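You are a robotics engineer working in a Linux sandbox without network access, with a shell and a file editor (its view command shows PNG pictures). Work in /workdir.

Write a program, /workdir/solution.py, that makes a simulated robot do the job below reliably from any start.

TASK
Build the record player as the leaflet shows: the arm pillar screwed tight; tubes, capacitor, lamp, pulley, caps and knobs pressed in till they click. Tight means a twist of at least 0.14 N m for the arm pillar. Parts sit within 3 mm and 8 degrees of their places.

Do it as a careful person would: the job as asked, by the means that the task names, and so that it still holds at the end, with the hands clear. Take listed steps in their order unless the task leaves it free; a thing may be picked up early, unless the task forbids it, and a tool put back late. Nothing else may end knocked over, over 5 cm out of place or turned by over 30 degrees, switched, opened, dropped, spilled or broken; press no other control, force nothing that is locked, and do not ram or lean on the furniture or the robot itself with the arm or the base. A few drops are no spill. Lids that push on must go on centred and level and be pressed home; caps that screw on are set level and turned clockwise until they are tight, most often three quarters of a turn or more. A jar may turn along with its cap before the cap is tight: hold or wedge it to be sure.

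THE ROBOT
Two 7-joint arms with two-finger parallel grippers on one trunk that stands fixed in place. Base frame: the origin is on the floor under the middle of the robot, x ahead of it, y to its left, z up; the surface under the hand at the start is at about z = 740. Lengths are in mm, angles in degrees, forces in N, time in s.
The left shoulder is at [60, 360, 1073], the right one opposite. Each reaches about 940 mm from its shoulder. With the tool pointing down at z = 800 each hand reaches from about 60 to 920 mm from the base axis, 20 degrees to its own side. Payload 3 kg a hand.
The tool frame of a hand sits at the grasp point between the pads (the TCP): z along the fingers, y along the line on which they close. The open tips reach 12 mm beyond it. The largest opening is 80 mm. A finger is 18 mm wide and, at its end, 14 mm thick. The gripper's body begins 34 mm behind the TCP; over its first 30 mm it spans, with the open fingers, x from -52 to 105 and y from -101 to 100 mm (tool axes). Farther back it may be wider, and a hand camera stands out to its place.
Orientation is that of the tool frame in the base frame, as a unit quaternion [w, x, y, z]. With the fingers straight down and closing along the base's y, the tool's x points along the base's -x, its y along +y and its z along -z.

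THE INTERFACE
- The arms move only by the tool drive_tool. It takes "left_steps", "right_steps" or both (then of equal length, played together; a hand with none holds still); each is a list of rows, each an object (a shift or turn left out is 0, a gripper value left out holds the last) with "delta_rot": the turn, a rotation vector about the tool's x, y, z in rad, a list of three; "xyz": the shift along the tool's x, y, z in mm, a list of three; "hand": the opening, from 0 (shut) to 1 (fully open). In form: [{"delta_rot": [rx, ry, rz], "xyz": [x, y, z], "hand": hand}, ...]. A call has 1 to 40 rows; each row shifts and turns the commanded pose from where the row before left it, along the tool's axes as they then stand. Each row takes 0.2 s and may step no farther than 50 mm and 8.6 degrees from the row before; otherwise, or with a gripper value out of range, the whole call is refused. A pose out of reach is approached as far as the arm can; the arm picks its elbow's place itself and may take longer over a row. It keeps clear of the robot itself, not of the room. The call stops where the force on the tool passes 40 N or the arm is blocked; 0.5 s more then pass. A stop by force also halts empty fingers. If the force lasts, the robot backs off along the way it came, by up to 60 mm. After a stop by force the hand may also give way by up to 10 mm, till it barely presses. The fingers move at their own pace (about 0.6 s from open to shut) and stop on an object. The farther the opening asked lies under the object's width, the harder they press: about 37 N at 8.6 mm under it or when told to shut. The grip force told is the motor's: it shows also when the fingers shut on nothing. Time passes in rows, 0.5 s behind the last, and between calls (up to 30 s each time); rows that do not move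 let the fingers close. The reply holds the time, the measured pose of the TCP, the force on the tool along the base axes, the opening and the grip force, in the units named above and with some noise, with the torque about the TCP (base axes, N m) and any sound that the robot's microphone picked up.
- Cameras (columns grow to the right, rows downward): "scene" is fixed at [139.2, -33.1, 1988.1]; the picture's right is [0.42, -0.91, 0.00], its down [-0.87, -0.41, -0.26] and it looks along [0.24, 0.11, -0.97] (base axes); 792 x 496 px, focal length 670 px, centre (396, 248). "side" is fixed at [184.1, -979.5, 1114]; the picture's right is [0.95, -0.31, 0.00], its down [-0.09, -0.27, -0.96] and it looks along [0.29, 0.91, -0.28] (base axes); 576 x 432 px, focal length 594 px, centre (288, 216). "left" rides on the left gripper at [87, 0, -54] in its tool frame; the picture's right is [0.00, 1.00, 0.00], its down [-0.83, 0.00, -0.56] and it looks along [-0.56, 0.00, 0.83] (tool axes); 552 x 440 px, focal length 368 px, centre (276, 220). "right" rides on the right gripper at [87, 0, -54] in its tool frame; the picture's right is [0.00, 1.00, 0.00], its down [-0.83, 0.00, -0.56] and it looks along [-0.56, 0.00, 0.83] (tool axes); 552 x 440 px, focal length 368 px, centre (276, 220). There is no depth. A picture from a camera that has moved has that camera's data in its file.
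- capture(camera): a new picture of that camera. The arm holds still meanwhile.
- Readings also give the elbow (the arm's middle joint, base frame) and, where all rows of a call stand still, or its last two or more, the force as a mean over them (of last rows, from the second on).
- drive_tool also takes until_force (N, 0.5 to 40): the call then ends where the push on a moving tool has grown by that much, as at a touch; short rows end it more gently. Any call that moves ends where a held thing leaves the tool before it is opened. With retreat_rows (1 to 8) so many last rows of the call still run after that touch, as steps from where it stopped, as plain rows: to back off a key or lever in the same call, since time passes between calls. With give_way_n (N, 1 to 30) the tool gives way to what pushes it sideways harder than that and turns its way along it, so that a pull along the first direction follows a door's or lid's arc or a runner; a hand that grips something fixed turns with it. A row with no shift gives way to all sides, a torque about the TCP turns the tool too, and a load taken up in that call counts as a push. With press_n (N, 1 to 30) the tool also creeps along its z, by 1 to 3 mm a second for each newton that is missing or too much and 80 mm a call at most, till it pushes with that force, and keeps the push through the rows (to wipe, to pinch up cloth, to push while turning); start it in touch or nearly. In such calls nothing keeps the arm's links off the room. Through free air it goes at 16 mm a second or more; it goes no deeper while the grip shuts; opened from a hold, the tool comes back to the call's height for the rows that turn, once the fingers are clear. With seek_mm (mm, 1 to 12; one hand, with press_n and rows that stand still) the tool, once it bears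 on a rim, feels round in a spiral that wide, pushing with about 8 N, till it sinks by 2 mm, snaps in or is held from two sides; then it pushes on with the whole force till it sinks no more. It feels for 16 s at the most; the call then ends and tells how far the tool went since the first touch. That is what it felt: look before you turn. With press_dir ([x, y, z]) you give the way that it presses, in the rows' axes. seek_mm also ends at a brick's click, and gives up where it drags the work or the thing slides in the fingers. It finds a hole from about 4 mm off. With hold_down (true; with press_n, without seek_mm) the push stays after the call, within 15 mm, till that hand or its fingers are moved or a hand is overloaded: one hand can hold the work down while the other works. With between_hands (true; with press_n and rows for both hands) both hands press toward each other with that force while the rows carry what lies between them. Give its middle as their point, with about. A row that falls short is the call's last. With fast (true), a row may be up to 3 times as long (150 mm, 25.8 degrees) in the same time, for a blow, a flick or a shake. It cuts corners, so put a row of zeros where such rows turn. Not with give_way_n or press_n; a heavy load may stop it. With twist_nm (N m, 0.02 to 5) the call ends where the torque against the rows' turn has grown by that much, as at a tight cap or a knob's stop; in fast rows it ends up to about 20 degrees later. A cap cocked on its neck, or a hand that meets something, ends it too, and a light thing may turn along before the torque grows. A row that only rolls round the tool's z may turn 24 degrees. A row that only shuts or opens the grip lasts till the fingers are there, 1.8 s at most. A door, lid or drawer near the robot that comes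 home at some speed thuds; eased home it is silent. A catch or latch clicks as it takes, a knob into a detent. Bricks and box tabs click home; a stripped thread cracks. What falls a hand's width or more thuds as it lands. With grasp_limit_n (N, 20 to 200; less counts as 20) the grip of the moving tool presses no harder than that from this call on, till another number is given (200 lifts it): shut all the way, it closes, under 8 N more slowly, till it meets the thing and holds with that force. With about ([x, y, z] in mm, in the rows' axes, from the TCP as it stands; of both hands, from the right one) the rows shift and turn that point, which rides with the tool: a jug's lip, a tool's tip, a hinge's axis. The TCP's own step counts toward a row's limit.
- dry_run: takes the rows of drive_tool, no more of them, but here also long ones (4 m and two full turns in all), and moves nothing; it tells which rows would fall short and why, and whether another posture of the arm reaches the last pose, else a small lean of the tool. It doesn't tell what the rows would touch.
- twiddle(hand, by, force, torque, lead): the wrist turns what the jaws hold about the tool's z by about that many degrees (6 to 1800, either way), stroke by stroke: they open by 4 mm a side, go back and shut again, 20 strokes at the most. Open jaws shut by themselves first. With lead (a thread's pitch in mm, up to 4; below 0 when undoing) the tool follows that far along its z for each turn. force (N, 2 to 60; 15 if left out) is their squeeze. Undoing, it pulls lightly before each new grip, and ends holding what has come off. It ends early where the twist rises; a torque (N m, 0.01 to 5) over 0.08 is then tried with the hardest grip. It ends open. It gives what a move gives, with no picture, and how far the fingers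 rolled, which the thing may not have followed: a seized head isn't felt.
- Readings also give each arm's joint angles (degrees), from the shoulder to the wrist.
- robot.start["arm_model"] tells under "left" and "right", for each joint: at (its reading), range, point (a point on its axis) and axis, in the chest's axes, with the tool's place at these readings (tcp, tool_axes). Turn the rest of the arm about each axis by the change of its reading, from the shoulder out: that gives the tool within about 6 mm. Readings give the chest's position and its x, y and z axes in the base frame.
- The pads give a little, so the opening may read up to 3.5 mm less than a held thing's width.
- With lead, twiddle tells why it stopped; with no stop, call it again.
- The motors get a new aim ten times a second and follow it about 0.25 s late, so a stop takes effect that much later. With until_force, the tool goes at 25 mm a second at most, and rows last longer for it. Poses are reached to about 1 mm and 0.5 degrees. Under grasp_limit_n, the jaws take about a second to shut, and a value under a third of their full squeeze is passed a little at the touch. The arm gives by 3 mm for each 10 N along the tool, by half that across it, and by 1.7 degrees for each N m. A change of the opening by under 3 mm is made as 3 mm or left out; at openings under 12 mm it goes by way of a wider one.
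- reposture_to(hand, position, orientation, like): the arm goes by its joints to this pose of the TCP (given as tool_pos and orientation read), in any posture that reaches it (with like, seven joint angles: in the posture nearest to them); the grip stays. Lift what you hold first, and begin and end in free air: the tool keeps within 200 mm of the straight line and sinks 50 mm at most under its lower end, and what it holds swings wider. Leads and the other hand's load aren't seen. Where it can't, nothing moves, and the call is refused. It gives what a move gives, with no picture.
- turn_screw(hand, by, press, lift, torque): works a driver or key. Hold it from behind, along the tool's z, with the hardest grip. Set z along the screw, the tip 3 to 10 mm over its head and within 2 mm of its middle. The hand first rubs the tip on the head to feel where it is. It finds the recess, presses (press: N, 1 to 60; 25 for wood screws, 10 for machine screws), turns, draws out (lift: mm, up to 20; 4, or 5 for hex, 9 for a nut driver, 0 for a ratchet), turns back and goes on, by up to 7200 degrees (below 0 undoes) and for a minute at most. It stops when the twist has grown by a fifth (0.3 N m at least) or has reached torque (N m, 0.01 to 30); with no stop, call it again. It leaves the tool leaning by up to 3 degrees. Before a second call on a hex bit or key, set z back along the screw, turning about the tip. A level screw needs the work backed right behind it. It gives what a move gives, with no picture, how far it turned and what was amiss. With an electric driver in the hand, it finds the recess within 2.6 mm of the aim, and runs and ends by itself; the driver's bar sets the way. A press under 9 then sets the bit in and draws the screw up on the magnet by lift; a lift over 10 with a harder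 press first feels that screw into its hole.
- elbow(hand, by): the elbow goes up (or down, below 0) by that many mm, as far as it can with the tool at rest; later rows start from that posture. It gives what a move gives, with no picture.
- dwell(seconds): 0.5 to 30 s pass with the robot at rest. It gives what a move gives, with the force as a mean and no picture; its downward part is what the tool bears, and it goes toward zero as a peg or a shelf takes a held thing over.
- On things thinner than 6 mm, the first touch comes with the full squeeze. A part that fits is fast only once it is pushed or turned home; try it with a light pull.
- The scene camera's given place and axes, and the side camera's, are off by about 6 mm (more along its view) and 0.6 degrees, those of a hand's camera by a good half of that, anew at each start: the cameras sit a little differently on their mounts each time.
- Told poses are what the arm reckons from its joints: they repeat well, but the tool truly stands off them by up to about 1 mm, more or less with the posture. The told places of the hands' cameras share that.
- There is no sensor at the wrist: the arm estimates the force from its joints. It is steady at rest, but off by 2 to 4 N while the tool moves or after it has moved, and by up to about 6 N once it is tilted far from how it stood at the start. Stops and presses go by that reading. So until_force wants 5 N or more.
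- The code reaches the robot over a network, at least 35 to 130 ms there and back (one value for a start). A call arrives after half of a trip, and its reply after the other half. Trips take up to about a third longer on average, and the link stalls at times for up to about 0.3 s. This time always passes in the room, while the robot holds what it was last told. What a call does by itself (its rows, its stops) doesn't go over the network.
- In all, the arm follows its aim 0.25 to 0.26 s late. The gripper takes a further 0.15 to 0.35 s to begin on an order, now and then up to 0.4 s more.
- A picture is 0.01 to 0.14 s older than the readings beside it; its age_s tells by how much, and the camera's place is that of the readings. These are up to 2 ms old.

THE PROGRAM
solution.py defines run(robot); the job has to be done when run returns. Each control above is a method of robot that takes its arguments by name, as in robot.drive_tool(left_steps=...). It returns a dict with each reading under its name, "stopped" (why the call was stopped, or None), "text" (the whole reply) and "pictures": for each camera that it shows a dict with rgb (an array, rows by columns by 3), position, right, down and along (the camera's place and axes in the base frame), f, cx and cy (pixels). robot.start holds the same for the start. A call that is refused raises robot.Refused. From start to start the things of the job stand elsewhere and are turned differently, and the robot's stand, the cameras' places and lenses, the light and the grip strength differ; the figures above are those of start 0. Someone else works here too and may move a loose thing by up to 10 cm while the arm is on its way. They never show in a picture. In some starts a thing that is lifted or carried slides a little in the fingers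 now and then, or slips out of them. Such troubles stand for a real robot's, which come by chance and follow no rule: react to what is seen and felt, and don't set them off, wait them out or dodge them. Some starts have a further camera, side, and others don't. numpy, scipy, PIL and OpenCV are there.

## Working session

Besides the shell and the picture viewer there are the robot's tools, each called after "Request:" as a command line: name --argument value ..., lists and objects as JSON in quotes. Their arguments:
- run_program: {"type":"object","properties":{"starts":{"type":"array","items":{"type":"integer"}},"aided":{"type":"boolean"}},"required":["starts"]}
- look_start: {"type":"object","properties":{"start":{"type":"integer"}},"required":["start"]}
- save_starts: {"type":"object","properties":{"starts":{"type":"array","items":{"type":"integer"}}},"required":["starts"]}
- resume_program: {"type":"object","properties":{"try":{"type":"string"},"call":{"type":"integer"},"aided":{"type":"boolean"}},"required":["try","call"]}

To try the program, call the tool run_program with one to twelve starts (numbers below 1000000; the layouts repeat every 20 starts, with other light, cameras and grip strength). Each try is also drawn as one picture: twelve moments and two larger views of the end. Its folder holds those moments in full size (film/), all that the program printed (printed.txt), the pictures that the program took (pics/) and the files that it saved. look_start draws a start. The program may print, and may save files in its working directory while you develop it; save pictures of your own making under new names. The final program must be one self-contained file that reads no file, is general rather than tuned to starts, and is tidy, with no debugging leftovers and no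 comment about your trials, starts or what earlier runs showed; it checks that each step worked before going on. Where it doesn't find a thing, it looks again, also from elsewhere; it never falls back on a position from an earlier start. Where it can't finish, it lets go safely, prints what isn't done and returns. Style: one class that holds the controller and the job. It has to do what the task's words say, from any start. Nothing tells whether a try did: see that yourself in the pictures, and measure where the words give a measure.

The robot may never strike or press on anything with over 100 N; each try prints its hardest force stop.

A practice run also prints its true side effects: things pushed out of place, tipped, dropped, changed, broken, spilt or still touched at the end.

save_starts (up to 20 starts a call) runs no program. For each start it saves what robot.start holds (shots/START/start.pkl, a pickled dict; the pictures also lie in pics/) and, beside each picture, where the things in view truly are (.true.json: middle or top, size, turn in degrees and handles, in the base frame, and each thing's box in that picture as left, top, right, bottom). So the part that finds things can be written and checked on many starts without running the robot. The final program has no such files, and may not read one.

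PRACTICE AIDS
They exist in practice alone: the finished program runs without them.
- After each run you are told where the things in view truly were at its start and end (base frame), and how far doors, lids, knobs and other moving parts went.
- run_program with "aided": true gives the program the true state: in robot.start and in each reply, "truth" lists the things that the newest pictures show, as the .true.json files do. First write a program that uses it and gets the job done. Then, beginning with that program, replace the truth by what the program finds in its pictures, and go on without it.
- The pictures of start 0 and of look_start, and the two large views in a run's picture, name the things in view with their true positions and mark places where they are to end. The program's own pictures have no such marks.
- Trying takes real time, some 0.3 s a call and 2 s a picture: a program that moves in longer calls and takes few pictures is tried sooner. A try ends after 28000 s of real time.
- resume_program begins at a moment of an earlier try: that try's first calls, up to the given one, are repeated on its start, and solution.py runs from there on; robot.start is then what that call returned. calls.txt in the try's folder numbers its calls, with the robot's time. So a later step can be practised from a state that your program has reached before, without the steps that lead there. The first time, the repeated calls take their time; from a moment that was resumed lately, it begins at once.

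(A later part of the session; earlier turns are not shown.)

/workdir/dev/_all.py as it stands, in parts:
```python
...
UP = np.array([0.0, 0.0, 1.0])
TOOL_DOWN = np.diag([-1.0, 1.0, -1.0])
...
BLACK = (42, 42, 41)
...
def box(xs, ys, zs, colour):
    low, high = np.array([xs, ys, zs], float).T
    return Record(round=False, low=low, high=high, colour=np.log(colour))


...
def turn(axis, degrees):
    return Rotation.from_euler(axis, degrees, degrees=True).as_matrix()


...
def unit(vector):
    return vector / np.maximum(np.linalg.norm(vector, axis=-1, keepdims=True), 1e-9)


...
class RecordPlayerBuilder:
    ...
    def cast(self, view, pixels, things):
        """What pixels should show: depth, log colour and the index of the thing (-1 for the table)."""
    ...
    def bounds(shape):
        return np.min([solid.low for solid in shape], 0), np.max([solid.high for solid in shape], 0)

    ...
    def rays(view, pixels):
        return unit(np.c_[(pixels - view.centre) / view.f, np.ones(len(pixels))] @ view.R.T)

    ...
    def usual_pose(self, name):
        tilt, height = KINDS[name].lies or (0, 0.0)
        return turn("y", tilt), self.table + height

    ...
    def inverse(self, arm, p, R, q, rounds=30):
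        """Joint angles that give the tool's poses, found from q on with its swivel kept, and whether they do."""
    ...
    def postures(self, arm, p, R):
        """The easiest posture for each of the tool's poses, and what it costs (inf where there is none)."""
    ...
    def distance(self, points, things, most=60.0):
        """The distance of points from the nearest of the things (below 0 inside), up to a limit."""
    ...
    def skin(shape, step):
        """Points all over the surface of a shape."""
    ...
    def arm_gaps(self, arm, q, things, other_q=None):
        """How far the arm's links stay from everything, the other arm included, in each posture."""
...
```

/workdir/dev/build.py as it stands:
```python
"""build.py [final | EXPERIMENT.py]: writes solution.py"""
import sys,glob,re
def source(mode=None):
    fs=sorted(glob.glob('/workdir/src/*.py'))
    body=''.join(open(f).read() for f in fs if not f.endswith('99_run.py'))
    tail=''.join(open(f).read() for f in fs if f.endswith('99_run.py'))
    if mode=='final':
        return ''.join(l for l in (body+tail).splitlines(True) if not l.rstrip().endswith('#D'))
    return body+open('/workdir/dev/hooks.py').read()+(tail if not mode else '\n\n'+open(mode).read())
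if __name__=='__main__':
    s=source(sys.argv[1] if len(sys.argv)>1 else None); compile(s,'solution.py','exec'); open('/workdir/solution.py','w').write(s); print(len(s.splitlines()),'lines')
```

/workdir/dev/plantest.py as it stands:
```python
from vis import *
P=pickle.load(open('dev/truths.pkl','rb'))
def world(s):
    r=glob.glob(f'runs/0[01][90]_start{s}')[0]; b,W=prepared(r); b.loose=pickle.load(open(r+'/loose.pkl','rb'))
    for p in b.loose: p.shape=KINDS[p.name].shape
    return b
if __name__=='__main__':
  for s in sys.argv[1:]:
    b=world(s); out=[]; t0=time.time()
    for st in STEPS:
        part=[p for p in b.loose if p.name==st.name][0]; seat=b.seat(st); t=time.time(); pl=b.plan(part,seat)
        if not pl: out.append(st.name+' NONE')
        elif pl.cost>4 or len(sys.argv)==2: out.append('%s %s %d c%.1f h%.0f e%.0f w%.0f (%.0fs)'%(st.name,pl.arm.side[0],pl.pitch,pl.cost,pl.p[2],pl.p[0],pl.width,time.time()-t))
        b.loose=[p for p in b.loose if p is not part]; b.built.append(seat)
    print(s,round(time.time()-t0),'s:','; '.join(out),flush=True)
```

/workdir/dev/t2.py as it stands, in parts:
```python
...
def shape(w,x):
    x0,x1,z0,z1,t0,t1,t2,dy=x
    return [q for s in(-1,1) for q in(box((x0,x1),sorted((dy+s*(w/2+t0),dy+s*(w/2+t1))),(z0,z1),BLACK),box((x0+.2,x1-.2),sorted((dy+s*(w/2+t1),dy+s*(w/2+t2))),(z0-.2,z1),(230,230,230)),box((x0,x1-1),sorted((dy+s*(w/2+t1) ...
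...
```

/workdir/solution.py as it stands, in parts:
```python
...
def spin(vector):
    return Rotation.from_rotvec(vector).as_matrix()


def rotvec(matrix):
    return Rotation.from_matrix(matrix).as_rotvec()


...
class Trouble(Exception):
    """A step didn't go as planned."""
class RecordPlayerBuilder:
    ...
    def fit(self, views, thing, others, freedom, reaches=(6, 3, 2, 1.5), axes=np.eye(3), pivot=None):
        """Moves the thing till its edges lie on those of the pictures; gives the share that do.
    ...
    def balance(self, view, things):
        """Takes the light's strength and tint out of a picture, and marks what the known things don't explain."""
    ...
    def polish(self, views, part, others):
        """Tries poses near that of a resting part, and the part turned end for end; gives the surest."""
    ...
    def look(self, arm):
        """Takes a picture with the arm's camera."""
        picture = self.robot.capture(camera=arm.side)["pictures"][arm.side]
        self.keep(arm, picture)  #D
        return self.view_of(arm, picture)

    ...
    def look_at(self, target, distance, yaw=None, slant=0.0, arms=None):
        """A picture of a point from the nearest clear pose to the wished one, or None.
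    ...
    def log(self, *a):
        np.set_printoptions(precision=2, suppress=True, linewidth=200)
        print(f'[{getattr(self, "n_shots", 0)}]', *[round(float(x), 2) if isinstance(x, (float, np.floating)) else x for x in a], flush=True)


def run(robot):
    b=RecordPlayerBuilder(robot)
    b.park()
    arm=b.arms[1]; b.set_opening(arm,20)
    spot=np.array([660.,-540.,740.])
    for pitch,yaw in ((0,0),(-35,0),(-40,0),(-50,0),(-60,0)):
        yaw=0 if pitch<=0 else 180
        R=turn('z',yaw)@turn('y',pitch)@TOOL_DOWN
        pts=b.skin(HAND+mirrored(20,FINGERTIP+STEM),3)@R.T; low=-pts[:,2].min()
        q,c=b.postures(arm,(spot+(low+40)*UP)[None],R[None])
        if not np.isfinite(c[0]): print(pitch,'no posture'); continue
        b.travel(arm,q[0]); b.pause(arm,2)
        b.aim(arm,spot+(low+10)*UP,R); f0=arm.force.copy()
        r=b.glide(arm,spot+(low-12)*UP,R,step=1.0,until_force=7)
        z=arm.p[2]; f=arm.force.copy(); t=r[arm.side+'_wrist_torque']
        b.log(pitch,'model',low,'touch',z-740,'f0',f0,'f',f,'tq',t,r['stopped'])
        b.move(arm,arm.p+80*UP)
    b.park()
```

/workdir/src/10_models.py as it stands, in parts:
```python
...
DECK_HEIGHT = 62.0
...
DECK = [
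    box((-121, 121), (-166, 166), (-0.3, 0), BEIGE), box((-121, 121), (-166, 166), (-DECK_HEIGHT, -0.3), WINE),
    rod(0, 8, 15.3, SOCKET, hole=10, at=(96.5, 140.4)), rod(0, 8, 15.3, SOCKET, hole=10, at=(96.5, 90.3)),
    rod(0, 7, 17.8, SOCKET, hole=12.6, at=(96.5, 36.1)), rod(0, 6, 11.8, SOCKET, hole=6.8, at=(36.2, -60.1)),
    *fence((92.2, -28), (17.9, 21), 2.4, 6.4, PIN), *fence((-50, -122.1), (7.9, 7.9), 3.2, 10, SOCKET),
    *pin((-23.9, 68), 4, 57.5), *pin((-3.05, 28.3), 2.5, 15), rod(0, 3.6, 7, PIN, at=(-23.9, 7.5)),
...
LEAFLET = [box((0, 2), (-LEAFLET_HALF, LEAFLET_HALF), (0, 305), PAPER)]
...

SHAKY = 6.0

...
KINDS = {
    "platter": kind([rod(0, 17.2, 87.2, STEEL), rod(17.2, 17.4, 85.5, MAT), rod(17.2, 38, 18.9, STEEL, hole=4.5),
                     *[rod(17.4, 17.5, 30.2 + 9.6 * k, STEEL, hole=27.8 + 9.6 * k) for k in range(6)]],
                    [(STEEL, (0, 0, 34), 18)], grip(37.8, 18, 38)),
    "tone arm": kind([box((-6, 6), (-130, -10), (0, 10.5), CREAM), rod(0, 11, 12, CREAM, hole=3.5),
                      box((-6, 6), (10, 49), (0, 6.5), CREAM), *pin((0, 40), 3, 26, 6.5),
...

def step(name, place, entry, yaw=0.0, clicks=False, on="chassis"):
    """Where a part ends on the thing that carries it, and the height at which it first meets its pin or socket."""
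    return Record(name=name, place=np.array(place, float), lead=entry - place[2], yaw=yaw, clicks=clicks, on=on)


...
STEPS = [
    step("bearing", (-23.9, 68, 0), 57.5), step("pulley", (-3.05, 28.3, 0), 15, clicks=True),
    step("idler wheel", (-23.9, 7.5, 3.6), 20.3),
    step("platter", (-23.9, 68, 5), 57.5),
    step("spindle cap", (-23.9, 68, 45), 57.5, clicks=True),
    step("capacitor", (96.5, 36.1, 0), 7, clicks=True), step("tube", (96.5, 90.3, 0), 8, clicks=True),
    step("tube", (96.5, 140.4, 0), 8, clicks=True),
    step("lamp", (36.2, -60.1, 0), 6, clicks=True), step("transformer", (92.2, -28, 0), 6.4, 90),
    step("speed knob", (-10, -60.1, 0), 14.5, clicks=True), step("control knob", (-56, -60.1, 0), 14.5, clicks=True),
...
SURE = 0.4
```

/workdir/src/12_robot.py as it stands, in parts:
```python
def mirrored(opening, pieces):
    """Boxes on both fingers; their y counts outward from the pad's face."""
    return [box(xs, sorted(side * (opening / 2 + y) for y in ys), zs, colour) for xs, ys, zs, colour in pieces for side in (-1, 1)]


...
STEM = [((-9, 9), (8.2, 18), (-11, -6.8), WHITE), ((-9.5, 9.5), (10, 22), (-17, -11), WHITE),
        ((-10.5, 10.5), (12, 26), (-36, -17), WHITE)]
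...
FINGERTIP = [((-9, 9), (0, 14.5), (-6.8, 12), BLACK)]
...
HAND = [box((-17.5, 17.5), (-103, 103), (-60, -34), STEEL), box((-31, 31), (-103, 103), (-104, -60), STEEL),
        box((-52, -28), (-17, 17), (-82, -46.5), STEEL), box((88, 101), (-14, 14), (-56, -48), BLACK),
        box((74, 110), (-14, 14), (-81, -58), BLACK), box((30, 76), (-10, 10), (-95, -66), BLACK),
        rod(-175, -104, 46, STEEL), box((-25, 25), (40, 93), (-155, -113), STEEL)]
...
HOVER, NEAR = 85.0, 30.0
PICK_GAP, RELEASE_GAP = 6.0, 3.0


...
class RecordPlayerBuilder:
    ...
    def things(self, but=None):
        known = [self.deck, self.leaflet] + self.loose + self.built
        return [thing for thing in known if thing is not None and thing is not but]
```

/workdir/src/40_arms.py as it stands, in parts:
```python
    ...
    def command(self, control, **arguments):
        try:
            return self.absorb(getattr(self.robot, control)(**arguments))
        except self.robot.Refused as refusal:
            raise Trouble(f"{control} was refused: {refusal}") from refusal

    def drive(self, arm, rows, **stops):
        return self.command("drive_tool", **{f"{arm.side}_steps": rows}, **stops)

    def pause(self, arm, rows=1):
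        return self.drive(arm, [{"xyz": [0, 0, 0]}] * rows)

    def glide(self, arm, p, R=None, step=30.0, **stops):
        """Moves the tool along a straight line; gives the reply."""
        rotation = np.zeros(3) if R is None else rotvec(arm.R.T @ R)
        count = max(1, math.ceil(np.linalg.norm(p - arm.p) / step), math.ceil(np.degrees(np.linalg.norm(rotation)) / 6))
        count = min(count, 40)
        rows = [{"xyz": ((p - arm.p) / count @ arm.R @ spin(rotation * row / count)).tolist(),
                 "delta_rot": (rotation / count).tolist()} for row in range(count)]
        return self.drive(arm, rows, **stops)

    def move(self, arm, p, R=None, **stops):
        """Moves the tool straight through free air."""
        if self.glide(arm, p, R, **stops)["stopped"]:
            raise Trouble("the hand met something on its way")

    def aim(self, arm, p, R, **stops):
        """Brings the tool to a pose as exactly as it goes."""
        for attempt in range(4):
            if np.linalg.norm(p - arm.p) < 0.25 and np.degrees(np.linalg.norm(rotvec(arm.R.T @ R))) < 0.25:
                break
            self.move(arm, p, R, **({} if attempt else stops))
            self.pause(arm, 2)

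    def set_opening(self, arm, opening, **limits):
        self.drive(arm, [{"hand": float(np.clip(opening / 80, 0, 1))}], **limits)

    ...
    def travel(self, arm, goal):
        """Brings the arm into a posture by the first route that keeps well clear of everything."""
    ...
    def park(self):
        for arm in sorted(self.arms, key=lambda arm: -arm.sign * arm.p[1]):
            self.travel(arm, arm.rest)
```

```bash
cd /workdir && python - <<'E'
p='src/12_robot.py'; s=open(p).read()
s=s.replace('''box((88, 101), (-14, 14), (-56, -48), BLACK),
        box((74, 110), (-14, 14), (-81, -58), BLACK), box((30, 76), (-10, 10), (-95, -66), BLACK),''','''box((84, 95), (-14, 14), (-56, -50), BLACK),
        box((74, 100), (-14, 14), (-62, -56), BLACK), box((74, 107), (-14, 14), (-81, -63), BLACK),
        box((30, 76), (-10, 10), (-95, -66), BLACK),''')
s=s.replace('''PICK_GAP, RELEASE_GAP = 6.0, 3.0
''','''GAP = 3.0

# Steps of a row (mm) for going where something might stand, and for meeting what does.
CAUTIOUS, GENTLE = 2.4, 1.0
''')
open(p,'w').write(s)
E
cat > src/50_plan.py <<'E'

    # ------------------------------------------------------------------ choosing grasps

    @cache
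    def holds(self, name):
        """The ways to hold a kind of part firmly, in groups of one orientation: the tool's poses in its frame."""
        model, groups = KINDS[name], []
        body = Record(shape=HAND, p=np.zeros(3), R=np.eye(3))
        surface = self.skin(model.shape[:3] if name == "platter" else model.shape, 3.0)
        for grip in model.grips:
            fingers = Record(shape=mirrored(grip.width, FINGERTIP + STEM), p=np.zeros(3), R=np.eye(3))
            line = grip.at + np.outer(np.arange(grip.z0 + 0.25, grip.z1, 0.5), UP)
            heights = np.arange(grip.z0, grip.z1 + 9, 1.0 if grip.z1 - grip.z0 < 22 else 2.5)
            shifts = np.stack(np.meshgrid([0.0, -2.5, 2.5, -5.0, 5.0, -7.0, 7.0], 0.0, heights), -1).reshape(-1, 3)
            places = grip.at + shifts @ turn("z", grip.yaw).T
            near = surface[np.linalg.norm(surface[:, :2] - grip.at[:2], axis=1) < 45]
            for pitch in range(-90, 91, 5) if name != "platter" else range(-10, 21, 5):
                R = turn("z", grip.yaw) @ turn("y", pitch) @ TOOL_DOWN
                local = (line - places[:, None]) @ R
                touch = (np.abs(local[..., 0]) < 8) & (local[..., 2] > -6) & (local[..., 2] < 11)
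                length = touch.sum(1) / 2
                middle = (local * touch[..., None]).sum(1) / np.maximum(touch.sum(1), 1)[:, None]
                cost = grip.cost + 5 * np.exp(-(length - 4) / 2.5) + ((middle - [0, 0, 3]) ** 2).sum(1) / 40
                cost += np.abs(shifts[:, 0]) / 10 + places[:, 2] / 60 + abs(pitch - 4) / 30
                good = np.flatnonzero(length >= 4)
                own = (near - places[good, None]) @ R
                good = good[(self.distance(own, [body], 5.0).min(1) > 4) & (self.distance(own, [fingers], 1.0).min(1) > -0.7)]
                if len(good):
                    groups.append(Record(R=R, p=places[good], cost=cost[good], width=grip.width, firm=grip.cost < SHAKY))
        return sorted(groups, key=lambda group: group.cost.min())

    def rough_holds(self, part):
        """Holds askew or by the ends, which do for shifting a round part that lies on its side."""
        surface, groups = self.skin(part.shape, 2.0), []
        length, across = np.ptp(surface[:, 2]), np.ptp(surface[:, 0])
        for skew in range(15, 360, 15):
            R = turn("x", skew) @ turn("y", -90) @ TOOL_DOWN
            if length > 1.6 * across and 30 < min(skew % 180, -skew % 180) < 90:
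                continue
            middle = np.mean(self.bounds(part.shape), 0)
            local = (surface - middle) @ R
            between = local[np.abs(local[:, 0]) < 11, 1]
            places = middle + R[:, 1] * (between.min() + between.max()) / 2 - np.outer(np.arange(0.0, 8.0), R[:, 2])
            cost = SHAKY + 3 * abs(math.sin(math.radians(2 * skew))) + np.arange(8) / 4
            if np.ptp(between) + 2 * GAP <= 80:
                groups.append(Record(R=R, p=places, cost=cost, width=np.ptp(between), firm=False))
        return groups

    @staticmethod
    def ways(part):
        """The orientations that come to the same for a resting part; on a free spot any heading will do."""
        symmetry, anyhow = KINDS[part.name].symmetry, getattr(part, "anyhow", False)
        headings = turn("z", np.arange(0, 360, 10.0)[:, None])
        if not symmetry and abs(part.R[2, 2]) > 0.9:
            return part.R @ headings
        if symmetry:
            ways = part.R @ turn("z", np.arange(0, 360, 360 / symmetry)[:, None])
        else:
            level = unit(np.cross(UP, part.R[:, 2]))
            rolls = np.add.outer([0, 180], [0] if anyhow else [0, -6, 6, -12, 12, -18, 18]).reshape(-1, 1)
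            ways = np.column_stack([np.cross(level, part.R[:, 2]), level, part.R[:, 2]]) @ turn("z", rolls)
        return (headings[::2, None] @ ways).reshape(-1, 3, 3) if anyhow else ways

    def relief(self, middle, things, half=260):
        """The height of everything round a point, a cell to the mm, widened by each of the margins."""
        eye = Record(p=np.r_[middle[:2], 1e5], R=np.diag([1.0, -1.0, -1.0]), f=1e5 - self.table, centre=np.full(2, half))
        pixels = np.stack(np.meshgrid(*[np.arange(2 * half + 1.0)] * 2), -1).reshape(-1, 2)
        depth = self.cast(eye, pixels, things)[0]
        heights = (eye.p[2] + depth * self.rays(eye, pixels)[:, 2]).reshape(2 * half + 1, -1).astype(np.float32)
        widened = {margin: cv2.dilate(heights, cv2.getStructuringElement(cv2.MORPH_ELLIPSE, (2 * margin + 1,) * 2))
                   for margin in (1, 2, 4, 7, 12)}
        return Record(middle=middle, half=half, heights=widened, top=heights.max())

    @staticmethod
    def headroom(relief, margin, points):
        """How far the lowest of each set of points stays above the widened relief."""
        column = np.clip(points[..., 0] - relief.middle[0] + relief.half + 0.5, 0, 2 * relief.half).astype(int)
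        row = np.clip(relief.middle[1] - points[..., 1] + relief.half + 0.5, 0, 2 * relief.half).astype(int)
        return (points[..., 2] - relief.heights[margin][row, column]).min(-1)

    @cache
    def finger_skin(self, opening):
        return self.skin(mirrored(opening, FINGERTIP + STEM), 4.5)

    def crowding(self, relief, p, R, opening):
        """What it costs to bring the hand straight down to each of these places (inf where it would touch)."""
        cost = np.zeros(len(p))
        groups = [(self.hand_skin[::17], [(2, 2.0, np.inf)]),
                  (self.finger_skin(opening), [(1, 0.7, np.inf), (2, 1.2, 0.7), (4, 0.7, 0.7), (7, 0.7, 0.4)]),
                  (self.hand_skin, [(2, 2.0, np.inf), (4, 4.0, 1.5), (7, 7.0, 0.8), (12, 12.0, 0.4)])]
        for points, levels in groups:
            points = points @ R.T
            points = points[points[:, 2] < relief.top + 12 - p[:, 2].min()]
            left = np.flatnonzero(np.isfinite(cost))
            if len(points) and len(left):
                placed = (p[left, None] + points).astype(np.float32)
                for margin, room, price in levels:
                    cost[left[self.headroom(relief, margin, placed) < room]] += price
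        return cost

    def stations(self, part, relief, hold, unseen):
        """For each way round of a resting part and each place of a hold: the cost of having the hand there."""
        costs = []
        for R in self.ways(part):
            p, tool = part.p + hold.p @ R.T, R @ hold.R
            cost = np.full(len(p), np.inf)
            if tool[2, 2] < -0.1 and abs(tool[2, 1]) < 0.35:
                cost = self.crowding(relief, p, tool, hold.width + 2 * GAP) + 10 * abs(tool[2, 1])
                eye = p + tool @ self.arms[0].camera.p + NEAR * UP
                sight = eye[:, None] + np.linspace(0, 0.85, 25)[:, None] * (p - eye)[:, None]
                cost += unseen * (self.headroom(relief, 2, sight) < 5)
            costs.append(cost)
        return np.array(costs)

    def plan(self, part, goal, others, worst=np.inf, rough=False):
        """The cheapest way for one hand to take a part and set it in the goal's pose, or None."""
        ends = [(part, self.relief(part.p, others), 2.0), (goal, self.relief(goal.p, others), 0.0)]
        holds, best = [hold for hold in self.holds(part.name) if hold.firm or rough], None
        if rough and not KINDS[part.name].symmetry and max(abs(part.R[2, 2]), abs(goal.R[2, 2])) < 0.9:
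            holds += self.rough_holds(part)
        for hold in map(copy, holds):
            costs = []
            for thing, relief, unseen in ends:
                hopeful = hold.cost + sum(cost.min(0) for cost in costs) < worst
                hold.p, hold.cost, costs = hold.p[hopeful], hold.cost[hopeful], [cost[:, hopeful] for cost in costs]
                if hopeful.any():
                    costs.append(self.stations(thing, relief, hold, unseen))
            if len(hold.p) and (hold.cost + costs[0].min(0) + costs[1].min(0)).min() < worst:
                for arm in self.arms:
                    found = self.best_postures(arm, hold, [part, goal], costs, others)
                    if found and found.cost < worst:
                        best, worst = found, found.cost
        if best:
            best.gaps = [self.widest_gap(best, end[0].p, way, end[1]) for end, way in zip(ends, best.ways)]
        return best

    def best_postures(self, arm, hold, things, costs, others):
        """Adds the arm's part to the costs of a hold's stations, and picks the cheapest pair of them."""
        place, chosen = np.argmin(hold.cost + costs[0].min(0) + costs[1].min(0)), []
        for thing, cost in zip(things, costs):
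            ways = self.ways(thing)
            free = np.flatnonzero(np.isfinite(cost).any(1))
            p, R = thing.p + ways[free] @ hold.p[place], ways[free] @ hold.R
            q, strain = self.postures(arm, p, R)
            above, reached = self.inverse(arm, p + HOVER * UP, R, q, 10)
            gaps = np.minimum(self.arm_gaps(arm, q, others), self.arm_gaps(arm, above, others))
            strain += self.strain(arm, above) / 2 + np.where(reached & (gaps > 8), 2 * np.exp(-np.abs(gaps) / 15), np.inf)
            total = cost[free] + strain[:, None]
            chosen.append((total.min(0), ways[free][total.argmin(0)], above[total.argmin(0)]))
        total = hold.cost + chosen[0][0] + chosen[1][0]
        place = total.argmin()
        if not np.isfinite(total[place]):
            return None
        return Record(arm=arm, cost=total[place], p=hold.p[place], R=hold.R, width=hold.width, firm=hold.firm, goal=things[1],
                      ways=[end[1][place] for end in chosen], hovers=[end[2][place] for end in chosen])

    def widest_gap(self, plan, place, way, relief):
        """The most room beside each pad that brings the fingers no nearer to anything than is safe."""
        gaps = [min(gap, (80 - plan.width) / 2) for gap in (8.0, 6.0, 4.5, GAP)]
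        costs = [self.crowding(relief, (place + way @ plan.p)[None], way @ plan.R, plan.width + 2 * gap)[0] for gap in gaps]
        return next(gap for gap, cost in zip(gaps, costs) if cost <= costs[-1] + 0.5)

    def free_spots(self, part, others):
        """Open places on the table beside the chassis, the handiest first."""
        grid = np.stack(np.meshgrid(np.arange(-140, 121, 20), np.r_[-520:-279:20, 280:521:20], -DECK_HEIGHT), -1).reshape(-1, 3)
        spots = self.deck.p + grid @ self.deck.R.T
        room = self.distance(spots + 10 * UP, others, 150.0) - np.ptp(self.bounds(part.shape), axis=0).max() / 2
        merit = np.minimum(room, 100) - np.linalg.norm(spots - part.p, axis=1) / 20 - np.linalg.norm(grid - [-30, 0, 0], axis=1) / 30
        chosen = []
        for spot in spots[np.argsort(-merit)][np.sort(-merit) < np.inf][room[np.argsort(-merit)] > 25]:
            if len(chosen) < 4 and all(np.linalg.norm(spot - other) > 100 for other in chosen):
                chosen.append(spot)
        return chosen

    def plan_move(self, part, seat):
        """A plan to the seat if there is a good one, else to a spot on the table from which there will be."""
        others = self.things(but=part)
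        best = self.plan(part, seat, others)
        worst = best.cost - RELAY if best else np.inf
        R, height = self.usual_pose(part.name)
        for spot in self.free_spots(part, others) if worst > 4 else ():
            middle = R @ np.mean(self.bounds(part.shape), 0)
            rest = Record(name=part.name, shape=part.shape, p=np.r_[spot[:2], height], R=R, anyhow=True, step=None)
            second = self.plan(rest, seat, others, worst)
            if second:
                rest.R, rest.anyhow = second.ways[0], False
                first = self.plan(part, rest, others, worst - second.cost + SHAKY, rough=True)
                if first:
                    first.then = second  #D
                    return first
        return best

    def seat(self, step):
        """The pose in which a step's part is to end."""
        base = next(thing for thing in [self.deck] + self.built if thing.name == step.on)
        return Record(name=step.name, shape=KINDS[step.name].shape, p=base.p + base.R @ step.place,
                      R=base.R @ turn("z", step.yaw), base=base, step=step)
E
sed -i 's/^SHAKY = 6.0/SHAKY = 6.0\nRELAY = 5.0/' src/10_models.py
cat /tmp/fa.txt /tmp/fb.txt
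```

```text
7 105 s [] 
   tube 0.58([0.64 0.86 0.94 3.  ] e0 next 0.38 rival 0.35 flip 0.00)
   arm pillar 0.57([0.64 0.88 0.88 3.  ] e1 next 0.37 rival 0.32 flip 0.00)
   tube 0.50([0.64 0.83 0.73 2.  ] e0 next 0.38 rival 0.43 flip 0.00)
8 105 s [] 
   speed knob 0.54([0.77 0.9  0.53 2.  ] e-1 next 0.34 rival 0.00 flip 0.00)
   lamp 0.51([0.75 0.78 0.6  2.  ] e0 next 0.32 rival 0.00 flip 0.00)
   tube 0.40([0.6  0.79 0.57 2.  ] e2 next 0.00 rival 0.31 flip 0.00)
15 113 s [] 
   tube 0.59([0.67 0.84 0.93 2.  ] e0 next 0.00 rival 0.49 flip 0.00)
   arm pillar 0.57([0.66 0.89 0.85 2.  ] e1 next 0.42 rival 0.36 flip 0.00)
16 93 s [] 
   capacitor 0.60([0.68 0.86 0.91 2.  ] e2 next 0.00 rival 0.00 flip 0.00)
   tube 0.49([0.54 0.87 0.97 2.  ] e1 next 0.31 rival 0.26 flip 0.00)
```

```bash
cd /workdir && python - <<'E'
p='src/40_arms.py'; s=open(p).read()
a=s.index("    def glide("); b=s.index("    def move(")
s=s[:a]+'''    def glide(self, arm, p, R=None, step=30.0, **stops):
        """Moves the tool along a straight line; gives the reply."""
        rotation = np.zeros(3) if R is None else rotvec(arm.R.T @ R)
        count = max(1, math.ceil(np.linalg.norm(p - arm.p) / step), math.ceil(np.degrees(np.linalg.norm(rotation)) / 6))
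        rows = [{"xyz": ((p - arm.p) / count @ arm.R @ spin(rotation * row / count)).tolist(),
                 "delta_rot": (rotation / count).tolist()} for row in range(count)]
        for first in range(0, count, 40):
            reply = self.drive(arm, rows[first:first + 40], **stops)
            if reply["stopped"]:
                break
        return reply

'''+s[b:]
s=s.replace('''    def aim(self, arm, p, R, **stops):''','''    def lower(self, arm, p, R, force=8.0):
        """Goes down slowly, the last of the way gently; tells how far short of the place something stopped it."""
        for height, step in ((5.0, CAUTIOUS), (0.0, GENTLE)):
            if arm.p[2] > p[2] + height and self.glide(arm, p + height * UP, R, step, until_force=force)["stopped"]:
                return arm.p[2] - p[2]
        return 0.0

    def approach(self, arm, p, R):
        """Goes slowly to a place where nothing should be."""
        if self.glide(arm, p, R, CAUTIOUS, until_force=10)["stopped"]:
            raise Trouble("the hand met something on its way down")

    def rise(self, arm, height):
        """Goes straight up, slowly at first."""
        top = arm.p + height * UP
        self.glide(arm, arm.p + min(height, 24) * UP, step=4)
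        self.glide(arm, top, step=15)

    def aim(self, arm, p, R):''')
s=s.replace("            self.move(arm, p, R, **({} if attempt else stops))\n","            self.move(arm, p, R, step=CAUTIOUS)\n").replace("        for attempt in range(4):\n            if np.linalg.norm(p - arm.p) < 0.25","        for _ in range(4):\n            if np.linalg.norm(p - arm.p) < 0.25")
open(p,'w').write(s)
p='src/10_models.py'; s=open(p).read()
s=s.replace('''def step(name, place, entry, yaw=0.0, clicks=False, on="chassis"):
    """Where a part ends on the thing that carries it, and the height at which it first meets its pin or socket."""
    return Record(name=name, place=np.array(place, float), lead=entry - place[2], yaw=yaw, clicks=clicks, on=on)''','''def step(name, place, entry, yaw=0.0, clicks=False, on="chassis", short=0.0):
    """Where a part ends on the thing that carries it, and the height at which it first meets its pin or socket.

    short: how far above its place the fingers have to let it go, for want of room.
    """
    return Record(name=name, place=np.array(place, float), lead=entry - place[2], yaw=yaw, clicks=clicks, on=on, short=short)''')
s=s.replace('step("lamp", (36.2, -60.1, 0), 6, clicks=True)','step("lamp", (36.2, -60.1, 0), 6, clicks=True, short=3.0)')
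open(p,'w').write(s)
p='src/50_plan.py'; s=open(p).read()
s=s.replace("        best = self.plan(part, seat, others)\n","        seat = copy(seat)\n        seat.p = seat.p + seat.step.short * UP\n        best = self.plan(part, seat, others)\n")
s=s.replace("            middle = R @ np.mean(self.bounds(part.shape), 0)\n","")
s=s.replace('''        chosen = []
        for spot in spots[np.argsort(-merit)][np.sort(-merit) < np.inf][room[np.argsort(-merit)] > 25]:
''','''        chosen = []
        for spot in spots[room > 25][np.argsort(-merit[room > 25])]:
''')
open(p,'w').write(s)
E
cat > src/60_handle.py <<'E'

    # ------------------------------------------------------------------ handling parts

    def recheck(self, arm, part):
        """Looks at a part from the hand that is about to take it, and sets its pose right."""
        self.pause(arm, 2)
        view = self.look(arm)
        self.balance(view, self.things())
        seen = self.polish([view], part, self.things(but=part))
        self.log('recheck', part.name, seen.sure, seen.p - part.p, np.degrees(rotvec(seen.R @ part.R.T))[2])  #D
        if seen.sure < SURE / 2:
            self.loose = [other for other in self.loose if other is not part]
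            raise Trouble(f"the {part.name} isn't where it was")
        moved = np.linalg.norm(seen.p - part.p) > 6 or np.trace(seen.R.T @ part.R) < 2.97
        part.p, part.R = seen.p, seen.R
        if moved:
            raise Trouble(f"the {part.name} lies differently from what was planned for")
        return part

    def pick(self, part, plan):
        arm, part.R = plan.arm, plan.ways[0]
        self.travel(arm, plan.hovers[0])
        self.set_opening(arm, plan.width + 2 * plan.gaps[0], grasp_limit_n=200)
        for _ in range(2):
            self.recheck(arm, part)
            p, R = part.p + part.R @ plan.p, part.R @ plan.R
            self.approach(arm, p + NEAR * UP, R)
        self.aim(arm, p + NEAR * UP, R)
        short = self.lower(arm, p, R)
        if short > 1.5:
            raise Trouble(f"the fingers met something beside the {part.name}")
        self.pause(arm, 2)
        self.log('at grasp', short, (arm.p - p) @ R)  #D
        load = Record(name=part.name, shape=part.shape, p=(part.p - arm.p) @ arm.R, R=plan.R.T)
        load.p[1] = (-plan.p @ plan.R)[1]
        reply = self.drive(arm, [{"hand": 0.0}])
        self.log('grip', arm.width, plan.width, reply[arm.side + '_grasp_force'], arm.force)  #D
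        if arm.width < plan.width - 5 if plan.firm else arm.width < 2:
            raise Trouble(f"the fingers missed the {part.name}")
        arm.load, load.width = load, arm.width
        self.loose = [other for other in self.loose if other is not part]
        self.rise(arm, HOVER)

    @staticmethod
    def carried(arm):
        """The load in the base frame."""
        return Record(name=arm.load.name, shape=arm.load.shape, p=arm.p + arm.R @ arm.load.p, R=arm.R @ arm.load.R)

    @staticmethod
    def carrying(arm, goal, height):
        """The tool's pose that has the load at a height above the goal."""
        R = goal.R @ arm.load.R.T
        return goal.p + height * UP - R @ arm.load.p, R

    def see_load(self, arm, view):
        """Measures how the part lies between the pads."""
        part = self.carried(arm)
        share = self.fit([view], part, self.things(), (2, 0.3, 1, 0.3, 3, 0.3), (10, 6, 4, 3, 2, 1.5), arm.R, arm.p)
        p, R = (part.p - arm.p) @ arm.R, arm.R.T @ part.R
        self.log('load', share, p - arm.load.p, np.degrees(rotvec(R @ arm.load.R.T)), arm.width)  #D
        arm.load.p, arm.load.R = p, R

    def see_seat(self, arm, view, seat):
        """Measures where the seat lies for this hand in this posture."""
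        base = copy(seat.base)
        others = self.things(but=seat.base) + ([self.carried(arm)] if arm.load else [])
        share = self.fit([view], base, others, (1, 1, 0.2, 0, 0, 0), (6, 4, 3, 2, 1.5))
        self.log('seat', share, base.p - seat.base.p)  #D
        if share > 0.4:
            seat.p = seat.p + base.p - seat.base.p

    def press(self, arm, force, rows=10, **more):
        """Pushes straight down; gives the reply."""
        reply = self.drive(arm, [{"xyz": [0, 0, 0]}] * rows, press_n=force, press_dir=(-arm.R[2]).tolist(), **more)
        return reply

    def insert(self, plan, seat):
        arm, step, seat.R = plan.arm, seat.step, plan.ways[1]
        self.travel(arm, plan.hovers[1])
        self.approach(arm, *self.carrying(arm, seat, step.lead + 10))
        self.pause(arm, 2)
        view = self.look(arm)
        self.see_load(arm, view)
        self.see_seat(arm, view, seat)
        self.aim(arm, *self.carrying(arm, seat, step.lead + 4))
        height = lambda: self.carried(arm).p - seat.p  #D
        note = lambda reply: [l for l in reply['text'].splitlines() if not l.startswith(('left', 'right', 'time', 'chest', 'stops so'))]  #D
        for floor, step_mm in ((step.lead - 4, GENTLE), (5, CAUTIOUS), (step.short or -3, GENTLE)):
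            if height()[2] > floor >= (step.short or -3):
                reply = self.glide(arm, *self.carrying(arm, seat, floor), step_mm, until_force=8)
                if reply["stopped"]:
                    break
        self.log('met', bool(reply["stopped"]), height(), arm.force, [l for l in note(reply) if 'stopped in row' not in l and 'changed by' not in l])  #D
        if height()[2] > step.lead - 2.5:
            reply = self.press(arm, 12, 1, seek_mm=3)
            self.log('seek', height(), arm.force, note(reply))  #D
        if not step.short:
            for force in (12, 28) if step.clicks else (12,):
                reply = self.press(arm, force)
                self.log('press', force, height(), arm.force, note(reply))  #D
        self.look(arm)  #D
        self.release(arm, plan.gaps[1])

    def release(self, arm, gap):
        self.set_opening(arm, arm.load.width + 2 * gap + 1)
        arm.load = None
        self.rise(arm, HOVER)

    def put_down(self, plan):
        """Lays the load on a free spot of the table."""
        arm, rest = plan.arm, plan.goal
        rest.R = plan.ways[1]
        self.travel(arm, plan.hovers[1])
        self.approach(arm, *self.carrying(arm, rest, 12))
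        self.lower(arm, *self.carrying(arm, rest, -0.5), 6)
        self.loose.append(self.carried(arm))
        self.loose[-1].p[2] = rest.p[2]
        self.release(arm, plan.gaps[1])

    def push_home(self, seat):
        """Presses on a part's top with the shut fingertips."""
        top = seat.p + self.bounds(seat.shape)[1][2] * UP + FINGERTIP[0][2][1] * UP
        arm, q = self.top_down(top, 0.0, self.things())
        self.travel(arm, q)
        self.set_opening(arm, 0)
        R = arm.R
        self.approach(arm, top + (seat.step.short + 6) * UP, R)
        self.aim(arm, top + (seat.step.short + 6) * UP, R)
        short = self.lower(arm, top - 2 * UP, R)
        self.log('top', short, arm.p - top)  #D
        for force in (12, 28):
            reply = self.press(arm, force)
            self.log('push', force, arm.p - top, arm.force, [l for l in reply['text'].splitlines() if not l.startswith(('left', 'right', 'time', 'chest', 'stops so'))])  #D
        self.rise(arm, HOVER)

    def top_down(self, p, opening, others):
        """The arm and the posture above a point from which the upright hand best comes down on it."""
        relief, R = self.relief(p, others), turn("z", np.arange(0, 360, 10.0)[:, None]) @ TOOL_DOWN
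        crowding = np.concatenate([self.crowding(relief, p[None], way, opening) for way in R])
        found = []
        for arm in self.arms:
            q, cost = self.postures(arm, np.tile(p, (len(R), 1)), R)
            above, reached = self.inverse(arm, np.tile(p + HOVER * UP, (len(R), 1)), R, q, 10)
            cost += crowding + self.strain(arm, above) + np.where(reached & (self.arm_gaps(arm, q, others) > 8), 0, np.inf)
            found.append((cost.min(), arm, above[cost.argmin()]))
        cost, arm, q = min(found, key=lambda item: item[0])
        if not np.isfinite(cost):
            raise Trouble("the hand can't come down there")
        return arm, q

    def tighten(self, seat):
        """Turns the pillar down on its stud."""
        p = seat.p + 34 * UP
        arm, q = self.top_down(p, 38.0, self.things())
        self.travel(arm, q)
        self.set_opening(arm, 38)
        R = arm.R
        self.approach(arm, p + 45 * UP, R)
        self.pause(arm, 2)
        self.look(arm)  #D
        self.aim(arm, p + 45 * UP, R)
        self.lower(arm, p, R)
        for _ in range(2):
            reply = self.command("twiddle", hand=arm.side, by=900, force=30, torque=0.25, lead=1.25)
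            self.log('twiddle', arm.p - p, reply[arm.side + '_wrist_torque'], [l for l in reply['text'].splitlines() if not l.startswith(('left', 'right', 'time', 'chest', 'stops so'))])  #D
        self.rise(arm, HOVER)
E
cat > src/70_job.py <<'E'

    # ------------------------------------------------------------------ the job

    def install(self, step):
        for _ in range(4):
            seat = self.seat(step)
            parts = [part for part in self.loose if part.name == step.name]
            part = parts[0]
            plan = self.plan_move(part, seat)
            if not plan:
                raise Trouble(f"there is no way to take the {step.name}")
            self.log('PLAN', step.name, plan.arm.side, plan.cost, 'pitch', np.degrees(np.arctan2(plan.R[2, 0], -plan.R[2, 2])), plan.p, plan.width, plan.gaps, 'seat' if plan.goal.step else 'relay')  #D
            self.pick(part, plan)
            if plan.goal.step:
                self.insert(plan, seat)
                if step.short:
                    self.push_home(seat)
                if step.name == "arm pillar":
                    self.tighten(seat)
                self.built.append(self.seat(step))
                return
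            self.put_down(plan)
E
cat > dev/fast.py <<'E'
"""fast.py BODY.py STARTS...: writes solution.py that restores the survey's results instead of surveying"""
from plantest import *
import base64,zlib
D={}
for s in sys.argv[2:]:
    b=world(s); pack=lambda t:(t.name,t.p.tolist(),t.R.tolist())
    D[tuple(np.round(b.robot.start['left_tool_pos'],-0)[:2].tolist())]=([(a.camera.p.tolist(),a.camera.R.tolist()) for a in b.arms],[pack(t) for t in b.things()])
open('/tmp/exp.py','w').write('KNOWN=%r\n'%D+'''
def restore(robot):
    b=RecordPlayerBuilder(robot)
    cams,T=KNOWN[min(KNOWN,key=lambda k:np.linalg.norm(np.array(k)-robot.start['left_tool_pos'][:2]))]
    for a,(p,R) in zip(b.arms,cams): a.camera=Record(p=np.array(p),R=np.array(R))
    T=[Record(name=n,p=np.array(p),R=np.array(R),shape=DECK if n=='chassis' else LEAFLET if n=='leaflet' else KINDS[n].shape) for n,p,R in T]
    b.deck,b.leaflet,b.loose=T[0],T[1],T[2:]; b.table=b.deck.p[2]-DECK_HEIGHT
    b.park()
    return b
'''+open(sys.argv[1]).read())
os.system('python /workdir/dev/build.py /tmp/exp.py')
E
cat > dev/e7.py <<'E'
def run(robot):
    b=restore(robot)
    for st in STEPS[:5]:
        b.install(st)
    b.look_at(b.deck.p+[-24,68,20],250,0,34); b.look_at(b.deck.p+[-24,68,20],250,90,34)
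    b.park()
E
python - <<'E'
p='/workdir/dev/plantest.py'; s=open(p).read()
s=s[:s.index("if __name__")]+'''if __name__=='__main__':
  for s in sys.argv[1:]:
    b=world(s); out=[]; t0=time.time()
    for st in STEPS:
        part=[p for p in b.loose if p.name==st.name][0]; seat=b.seat(st); t=time.time(); pl=b.plan_move(part,seat)
        say=lambda pl:'%s %.0f c%.1f h%.0f e%.0f w%.0f g%s'%(pl.arm.side[0],np.degrees(np.arctan2(pl.R[2,0],-pl.R[2,2])),pl.cost,pl.p[2],pl.p[0],pl.width,'/'.join('%g'%round(g) for g in pl.gaps))
        if not pl: out.append(st.name+' NONE')
        elif not pl.goal.step: out.append('%s RELAY %s then %s (%.0fs)'%(st.name,say(pl),say(pl.then),time.time()-t))
        elif pl.cost>5.5 or len(sys.argv)==2: out.append('%s %s (%.0fs)'%(st.name,say(pl),time.time()-t))
        b.loose=[p for p in b.loose if p is not part]; b.built.append(seat)
    print(s,round(time.time()-t0),'s:','; '.join(out),flush=True)
'''
open(p,'w').write(s)
E
python dev/fast.py dev/e7.py 7; cat /tmp/fa.txt /tmp/fb.txt | tail -n +11
```

```text
1476 lines
   tube 0.56([0.61 0.87 0.95 4.  ] e1 next 0.39 rival 0.33 flip 0.00)
   arm pillar 0.50([0.55 0.88 0.93 2.  ] e0 next 0.26 rival 0.24 flip 0.00)
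   counterweight 0.48([0.63 0.81 0.72 3.  ] e1 next 0.00 rival 0.30 flip 0.00)
15 113 s [] 
   tube 0.59([0.67 0.84 0.93 2.  ] e0 next 0.00 rival 0.49 flip 0.00)
   arm pillar 0.57([0.66 0.89 0.85 2.  ] e1 next 0.42 rival 0.36 flip 0.00)
16 93 s [] 
   capacitor 0.60([0.68 0.86 0.91 2.  ] e2 next 0.00 rival 0.00 flip 0.00)
   tube 0.49([0.54 0.87 0.97 2.  ] e1 next 0.31 rival 0.26 flip 0.00)
17 108 s [] 
   arm pillar 0.59([0.68 0.85 0.88 2.  ] e1 next 0.41 rival 0.35 flip 0.00)
   tube 0.50([0.6  0.86 0.8  1.  ] e1 next 0.35 rival 0.44 flip 0.00)
```

Request:
run_program --starts '[7]' --aided true

```text
start 7: the program crashed; ended at 334 s after 204 calls; force stops 0; side effects: rp spindle cap is still touched; picture: runs/013_start7/film.png
truly, at the start (base frame, mm): idler wheel middle [295.0, 194.0, 745.0], turned -179.0 degrees; platter bearing middle [285.0, 245.0, 750.0], turned -25.0 degrees; platter middle [548.0, 283.0, 760.0], turned -93.0 degrees; output transformer middle [281.0, -92.0, 760.0], turned 11.0 degrees; arm rest middle [567.0, -371.0, 762.0], turned 47.0 degrees; tone arm middle [500.0, -213.0, 753.0], turned -97.0 degrees; counterweight middle [477.0, -503.0, 747.0], turned 46.0 degrees; motor pulley middle [310.0, 139.0, 749.0], turned -36.0 degrees; spindle cap middle [421.0, 422.0, 748.0], turned -50.0 degrees; amplifier tube middle [378.0, 237.0, 755.0], turned 153.0 degrees; amplifier tube middle [256.0, 318.0, 755.0], turned 12.0 degrees; capacitor middle [406.0, -438.0, 756.0], turned 43.0 degrees; pilot lamp middle [484.0, -415.0, 749.0], turned -73.0 degrees; arm pillar middle [429.0, -306.0, 753.0], turned -157.0 degrees; pivot cap middle [632.0, -288.0, 748.0], turned 148.0 degrees; control knob middle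 [270.0, -1.0, 749.0], turned 84.0 degrees
truly, at the end (base frame, mm): idler wheel middle [451.0, 7.0, 811.0], turned 141.0 degrees; platter bearing middle [451.0, 68.0, 861.0], turned -18.0 degrees; platter middle [449.0, 66.0, 875.0], turned -125.0 degrees; output transformer middle [281.0, -92.0, 760.0], turned 11.0 degrees; arm rest middle [567.0, -371.0, 762.0], turned 47.0 degrees; tone arm middle [500.0, -213.0, 753.0], turned -97.0 degrees; counterweight middle [477.0, -503.0, 747.0], turned 46.0 degrees; motor pulley middle [472.0, 28.0, 811.0], turned -178.0 degrees; spindle cap middle [451.0, 69.0, 903.0], turned -110.0 degrees; amplifier tube middle [378.0, 237.0, 755.0], turned 153.0 degrees; amplifier tube middle [256.0, 318.0, 755.0], turned 12.0 degrees; capacitor middle [406.0, -438.0, 756.0], turned 43.0 degrees; pilot lamp middle [484.0, -415.0, 749.0], turned -73.0 degrees; arm pillar middle [429.0, -306.0, 753.0], turned -157.0 degrees; pivot cap middle [632.0, -288.0, 748.0], turned 148.0 degrees; control knob middle [270.0, -1.0, 749.0], turned 84.0 degrees
 6.0] seat
[5] recheck pulley 0.75 [-0.85  0.62  0.  ] -0.0
[6] recheck pulley 0.64 [-0.11 -0.21  0.  ] -0.0
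[6] at grasp 0.0 [ 0.25 -0.41 -0.26]
[6] grip 15.0 15.8 33.5 [-1.2 -0.1  2.3]
[7] load 0.95 [-0.63 -0.05  0.43] [ 0.02 -2.2   0.01] 14.8
[7] seat 0.56 [ 0.08 -0.13  0.13]
[7] met True [-0.15  0.56  1.04] [-0.1 -0.4  2.9] []
[7] press 12 [0.38 0.79 0.83] [-0.9 -1.  11.7] []
[7] press 28 [ 0.25  0.46 -0.66] [-7.8 -7.3 27. ] ['heard: snap']
[8] PLAN idler wheel right 2.6 pitch 5.0 [ 0.  0. 14.] 41.2 [8.0, 8.0] seat
[9] recheck idler wheel 0.84 [-0.67  0.75  0.  ] -0.0
[10] recheck idler wheel 0.87 [-0.02  0.22  0.  ] 0.0
[10] at grasp 0.0 [-0.14 -0.03  0.25]
[10] grip 40.0 41.2 33.9 [ 0.7 -1.   1.8]
[11] load 0.88 [-0.61 -0.1   0.11] [ 0.06 -0.71  0.01] 40.0
[11] seat 0.83 [ 0.23 -0.    0.08]
[11] met True [0.24 0.38 0.45] [-0.5  3.9  1.1] []
[11] press 12 [0.39 0.4  0.25] [-4.3  0.2 13.2] []
[12] PLAN platter left 1.12 pitch 10.0 [ 0.  0. 33.] 37.8 [8.0, 8.0] seat
[13] recheck platter 0.44 [0.55 0.12 0.  ] 0.0
[14] recheck platter 0.35 [-0.06  0.38  0.  ] -0.0
[14] at grasp 0.0 [-0.5   0.43 -0.12]
[14] grip 37.0 37.8 33.9 [-1.7  1.   2.9]
[15] load 0.92 [ 1.22  0.03 -2.  ] [ 0.   -0.39  0.  ] 36.7
[15] seat 1.0 [ 0.56 -0.42  0.19]
[15] met True [ 0.19  0.44 53.31] [-1.2  1.3 -1.4] []
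[15] seek [-1.76 -1.8  50.51] [ 1.9 -0.6  3.7] ['the left tool went since the first touch: [-1.9, -2.2, -2.9]']
[15] press 12 [-1.8  -1.82 50.51] [1.7 0.1 8.1] []
[16] PLAN spindle cap left 1.98 pitch 20.0 [ 0.  0. 16.] 32.2 [8.0, 8.0] seat
[17] recheck spindle cap 0.82 [0.12 0.13 0.  ] -0.0
[18] recheck spindle cap 0.78 [-0.1   0.09  0.  ] 0.0
[18] at grasp 0.0 [0.41 0.69 0.11]
[18] grip 31.1 32.2 33.9 [-2.4  0.5  1.6]
Traceback (most recent call last):
  File "solution.py", line 1474, in run
    b.install(st)
    ~~~~~~~~~^^^^
  File "solution.py", line 1435, in install
    self.insert(plan, seat)
    ~~~~~~~~~~~^^^^^^^^^^^^
  File "solution.py", line 1334, in insert
    self.approach(arm, *self.carrying(arm, seat, step.lead + 10))
    ~~~~~~~~~~~~~^^^^^^^^^^^^^^^^^^^^^^^^^^^^^^^^^^^^^^^^^^^^^^^^
  File "solution.py", line 861, in approach
    raise Trouble("the hand met something on its way down")
<run_path>.Trouble: the hand met something on its way down
```

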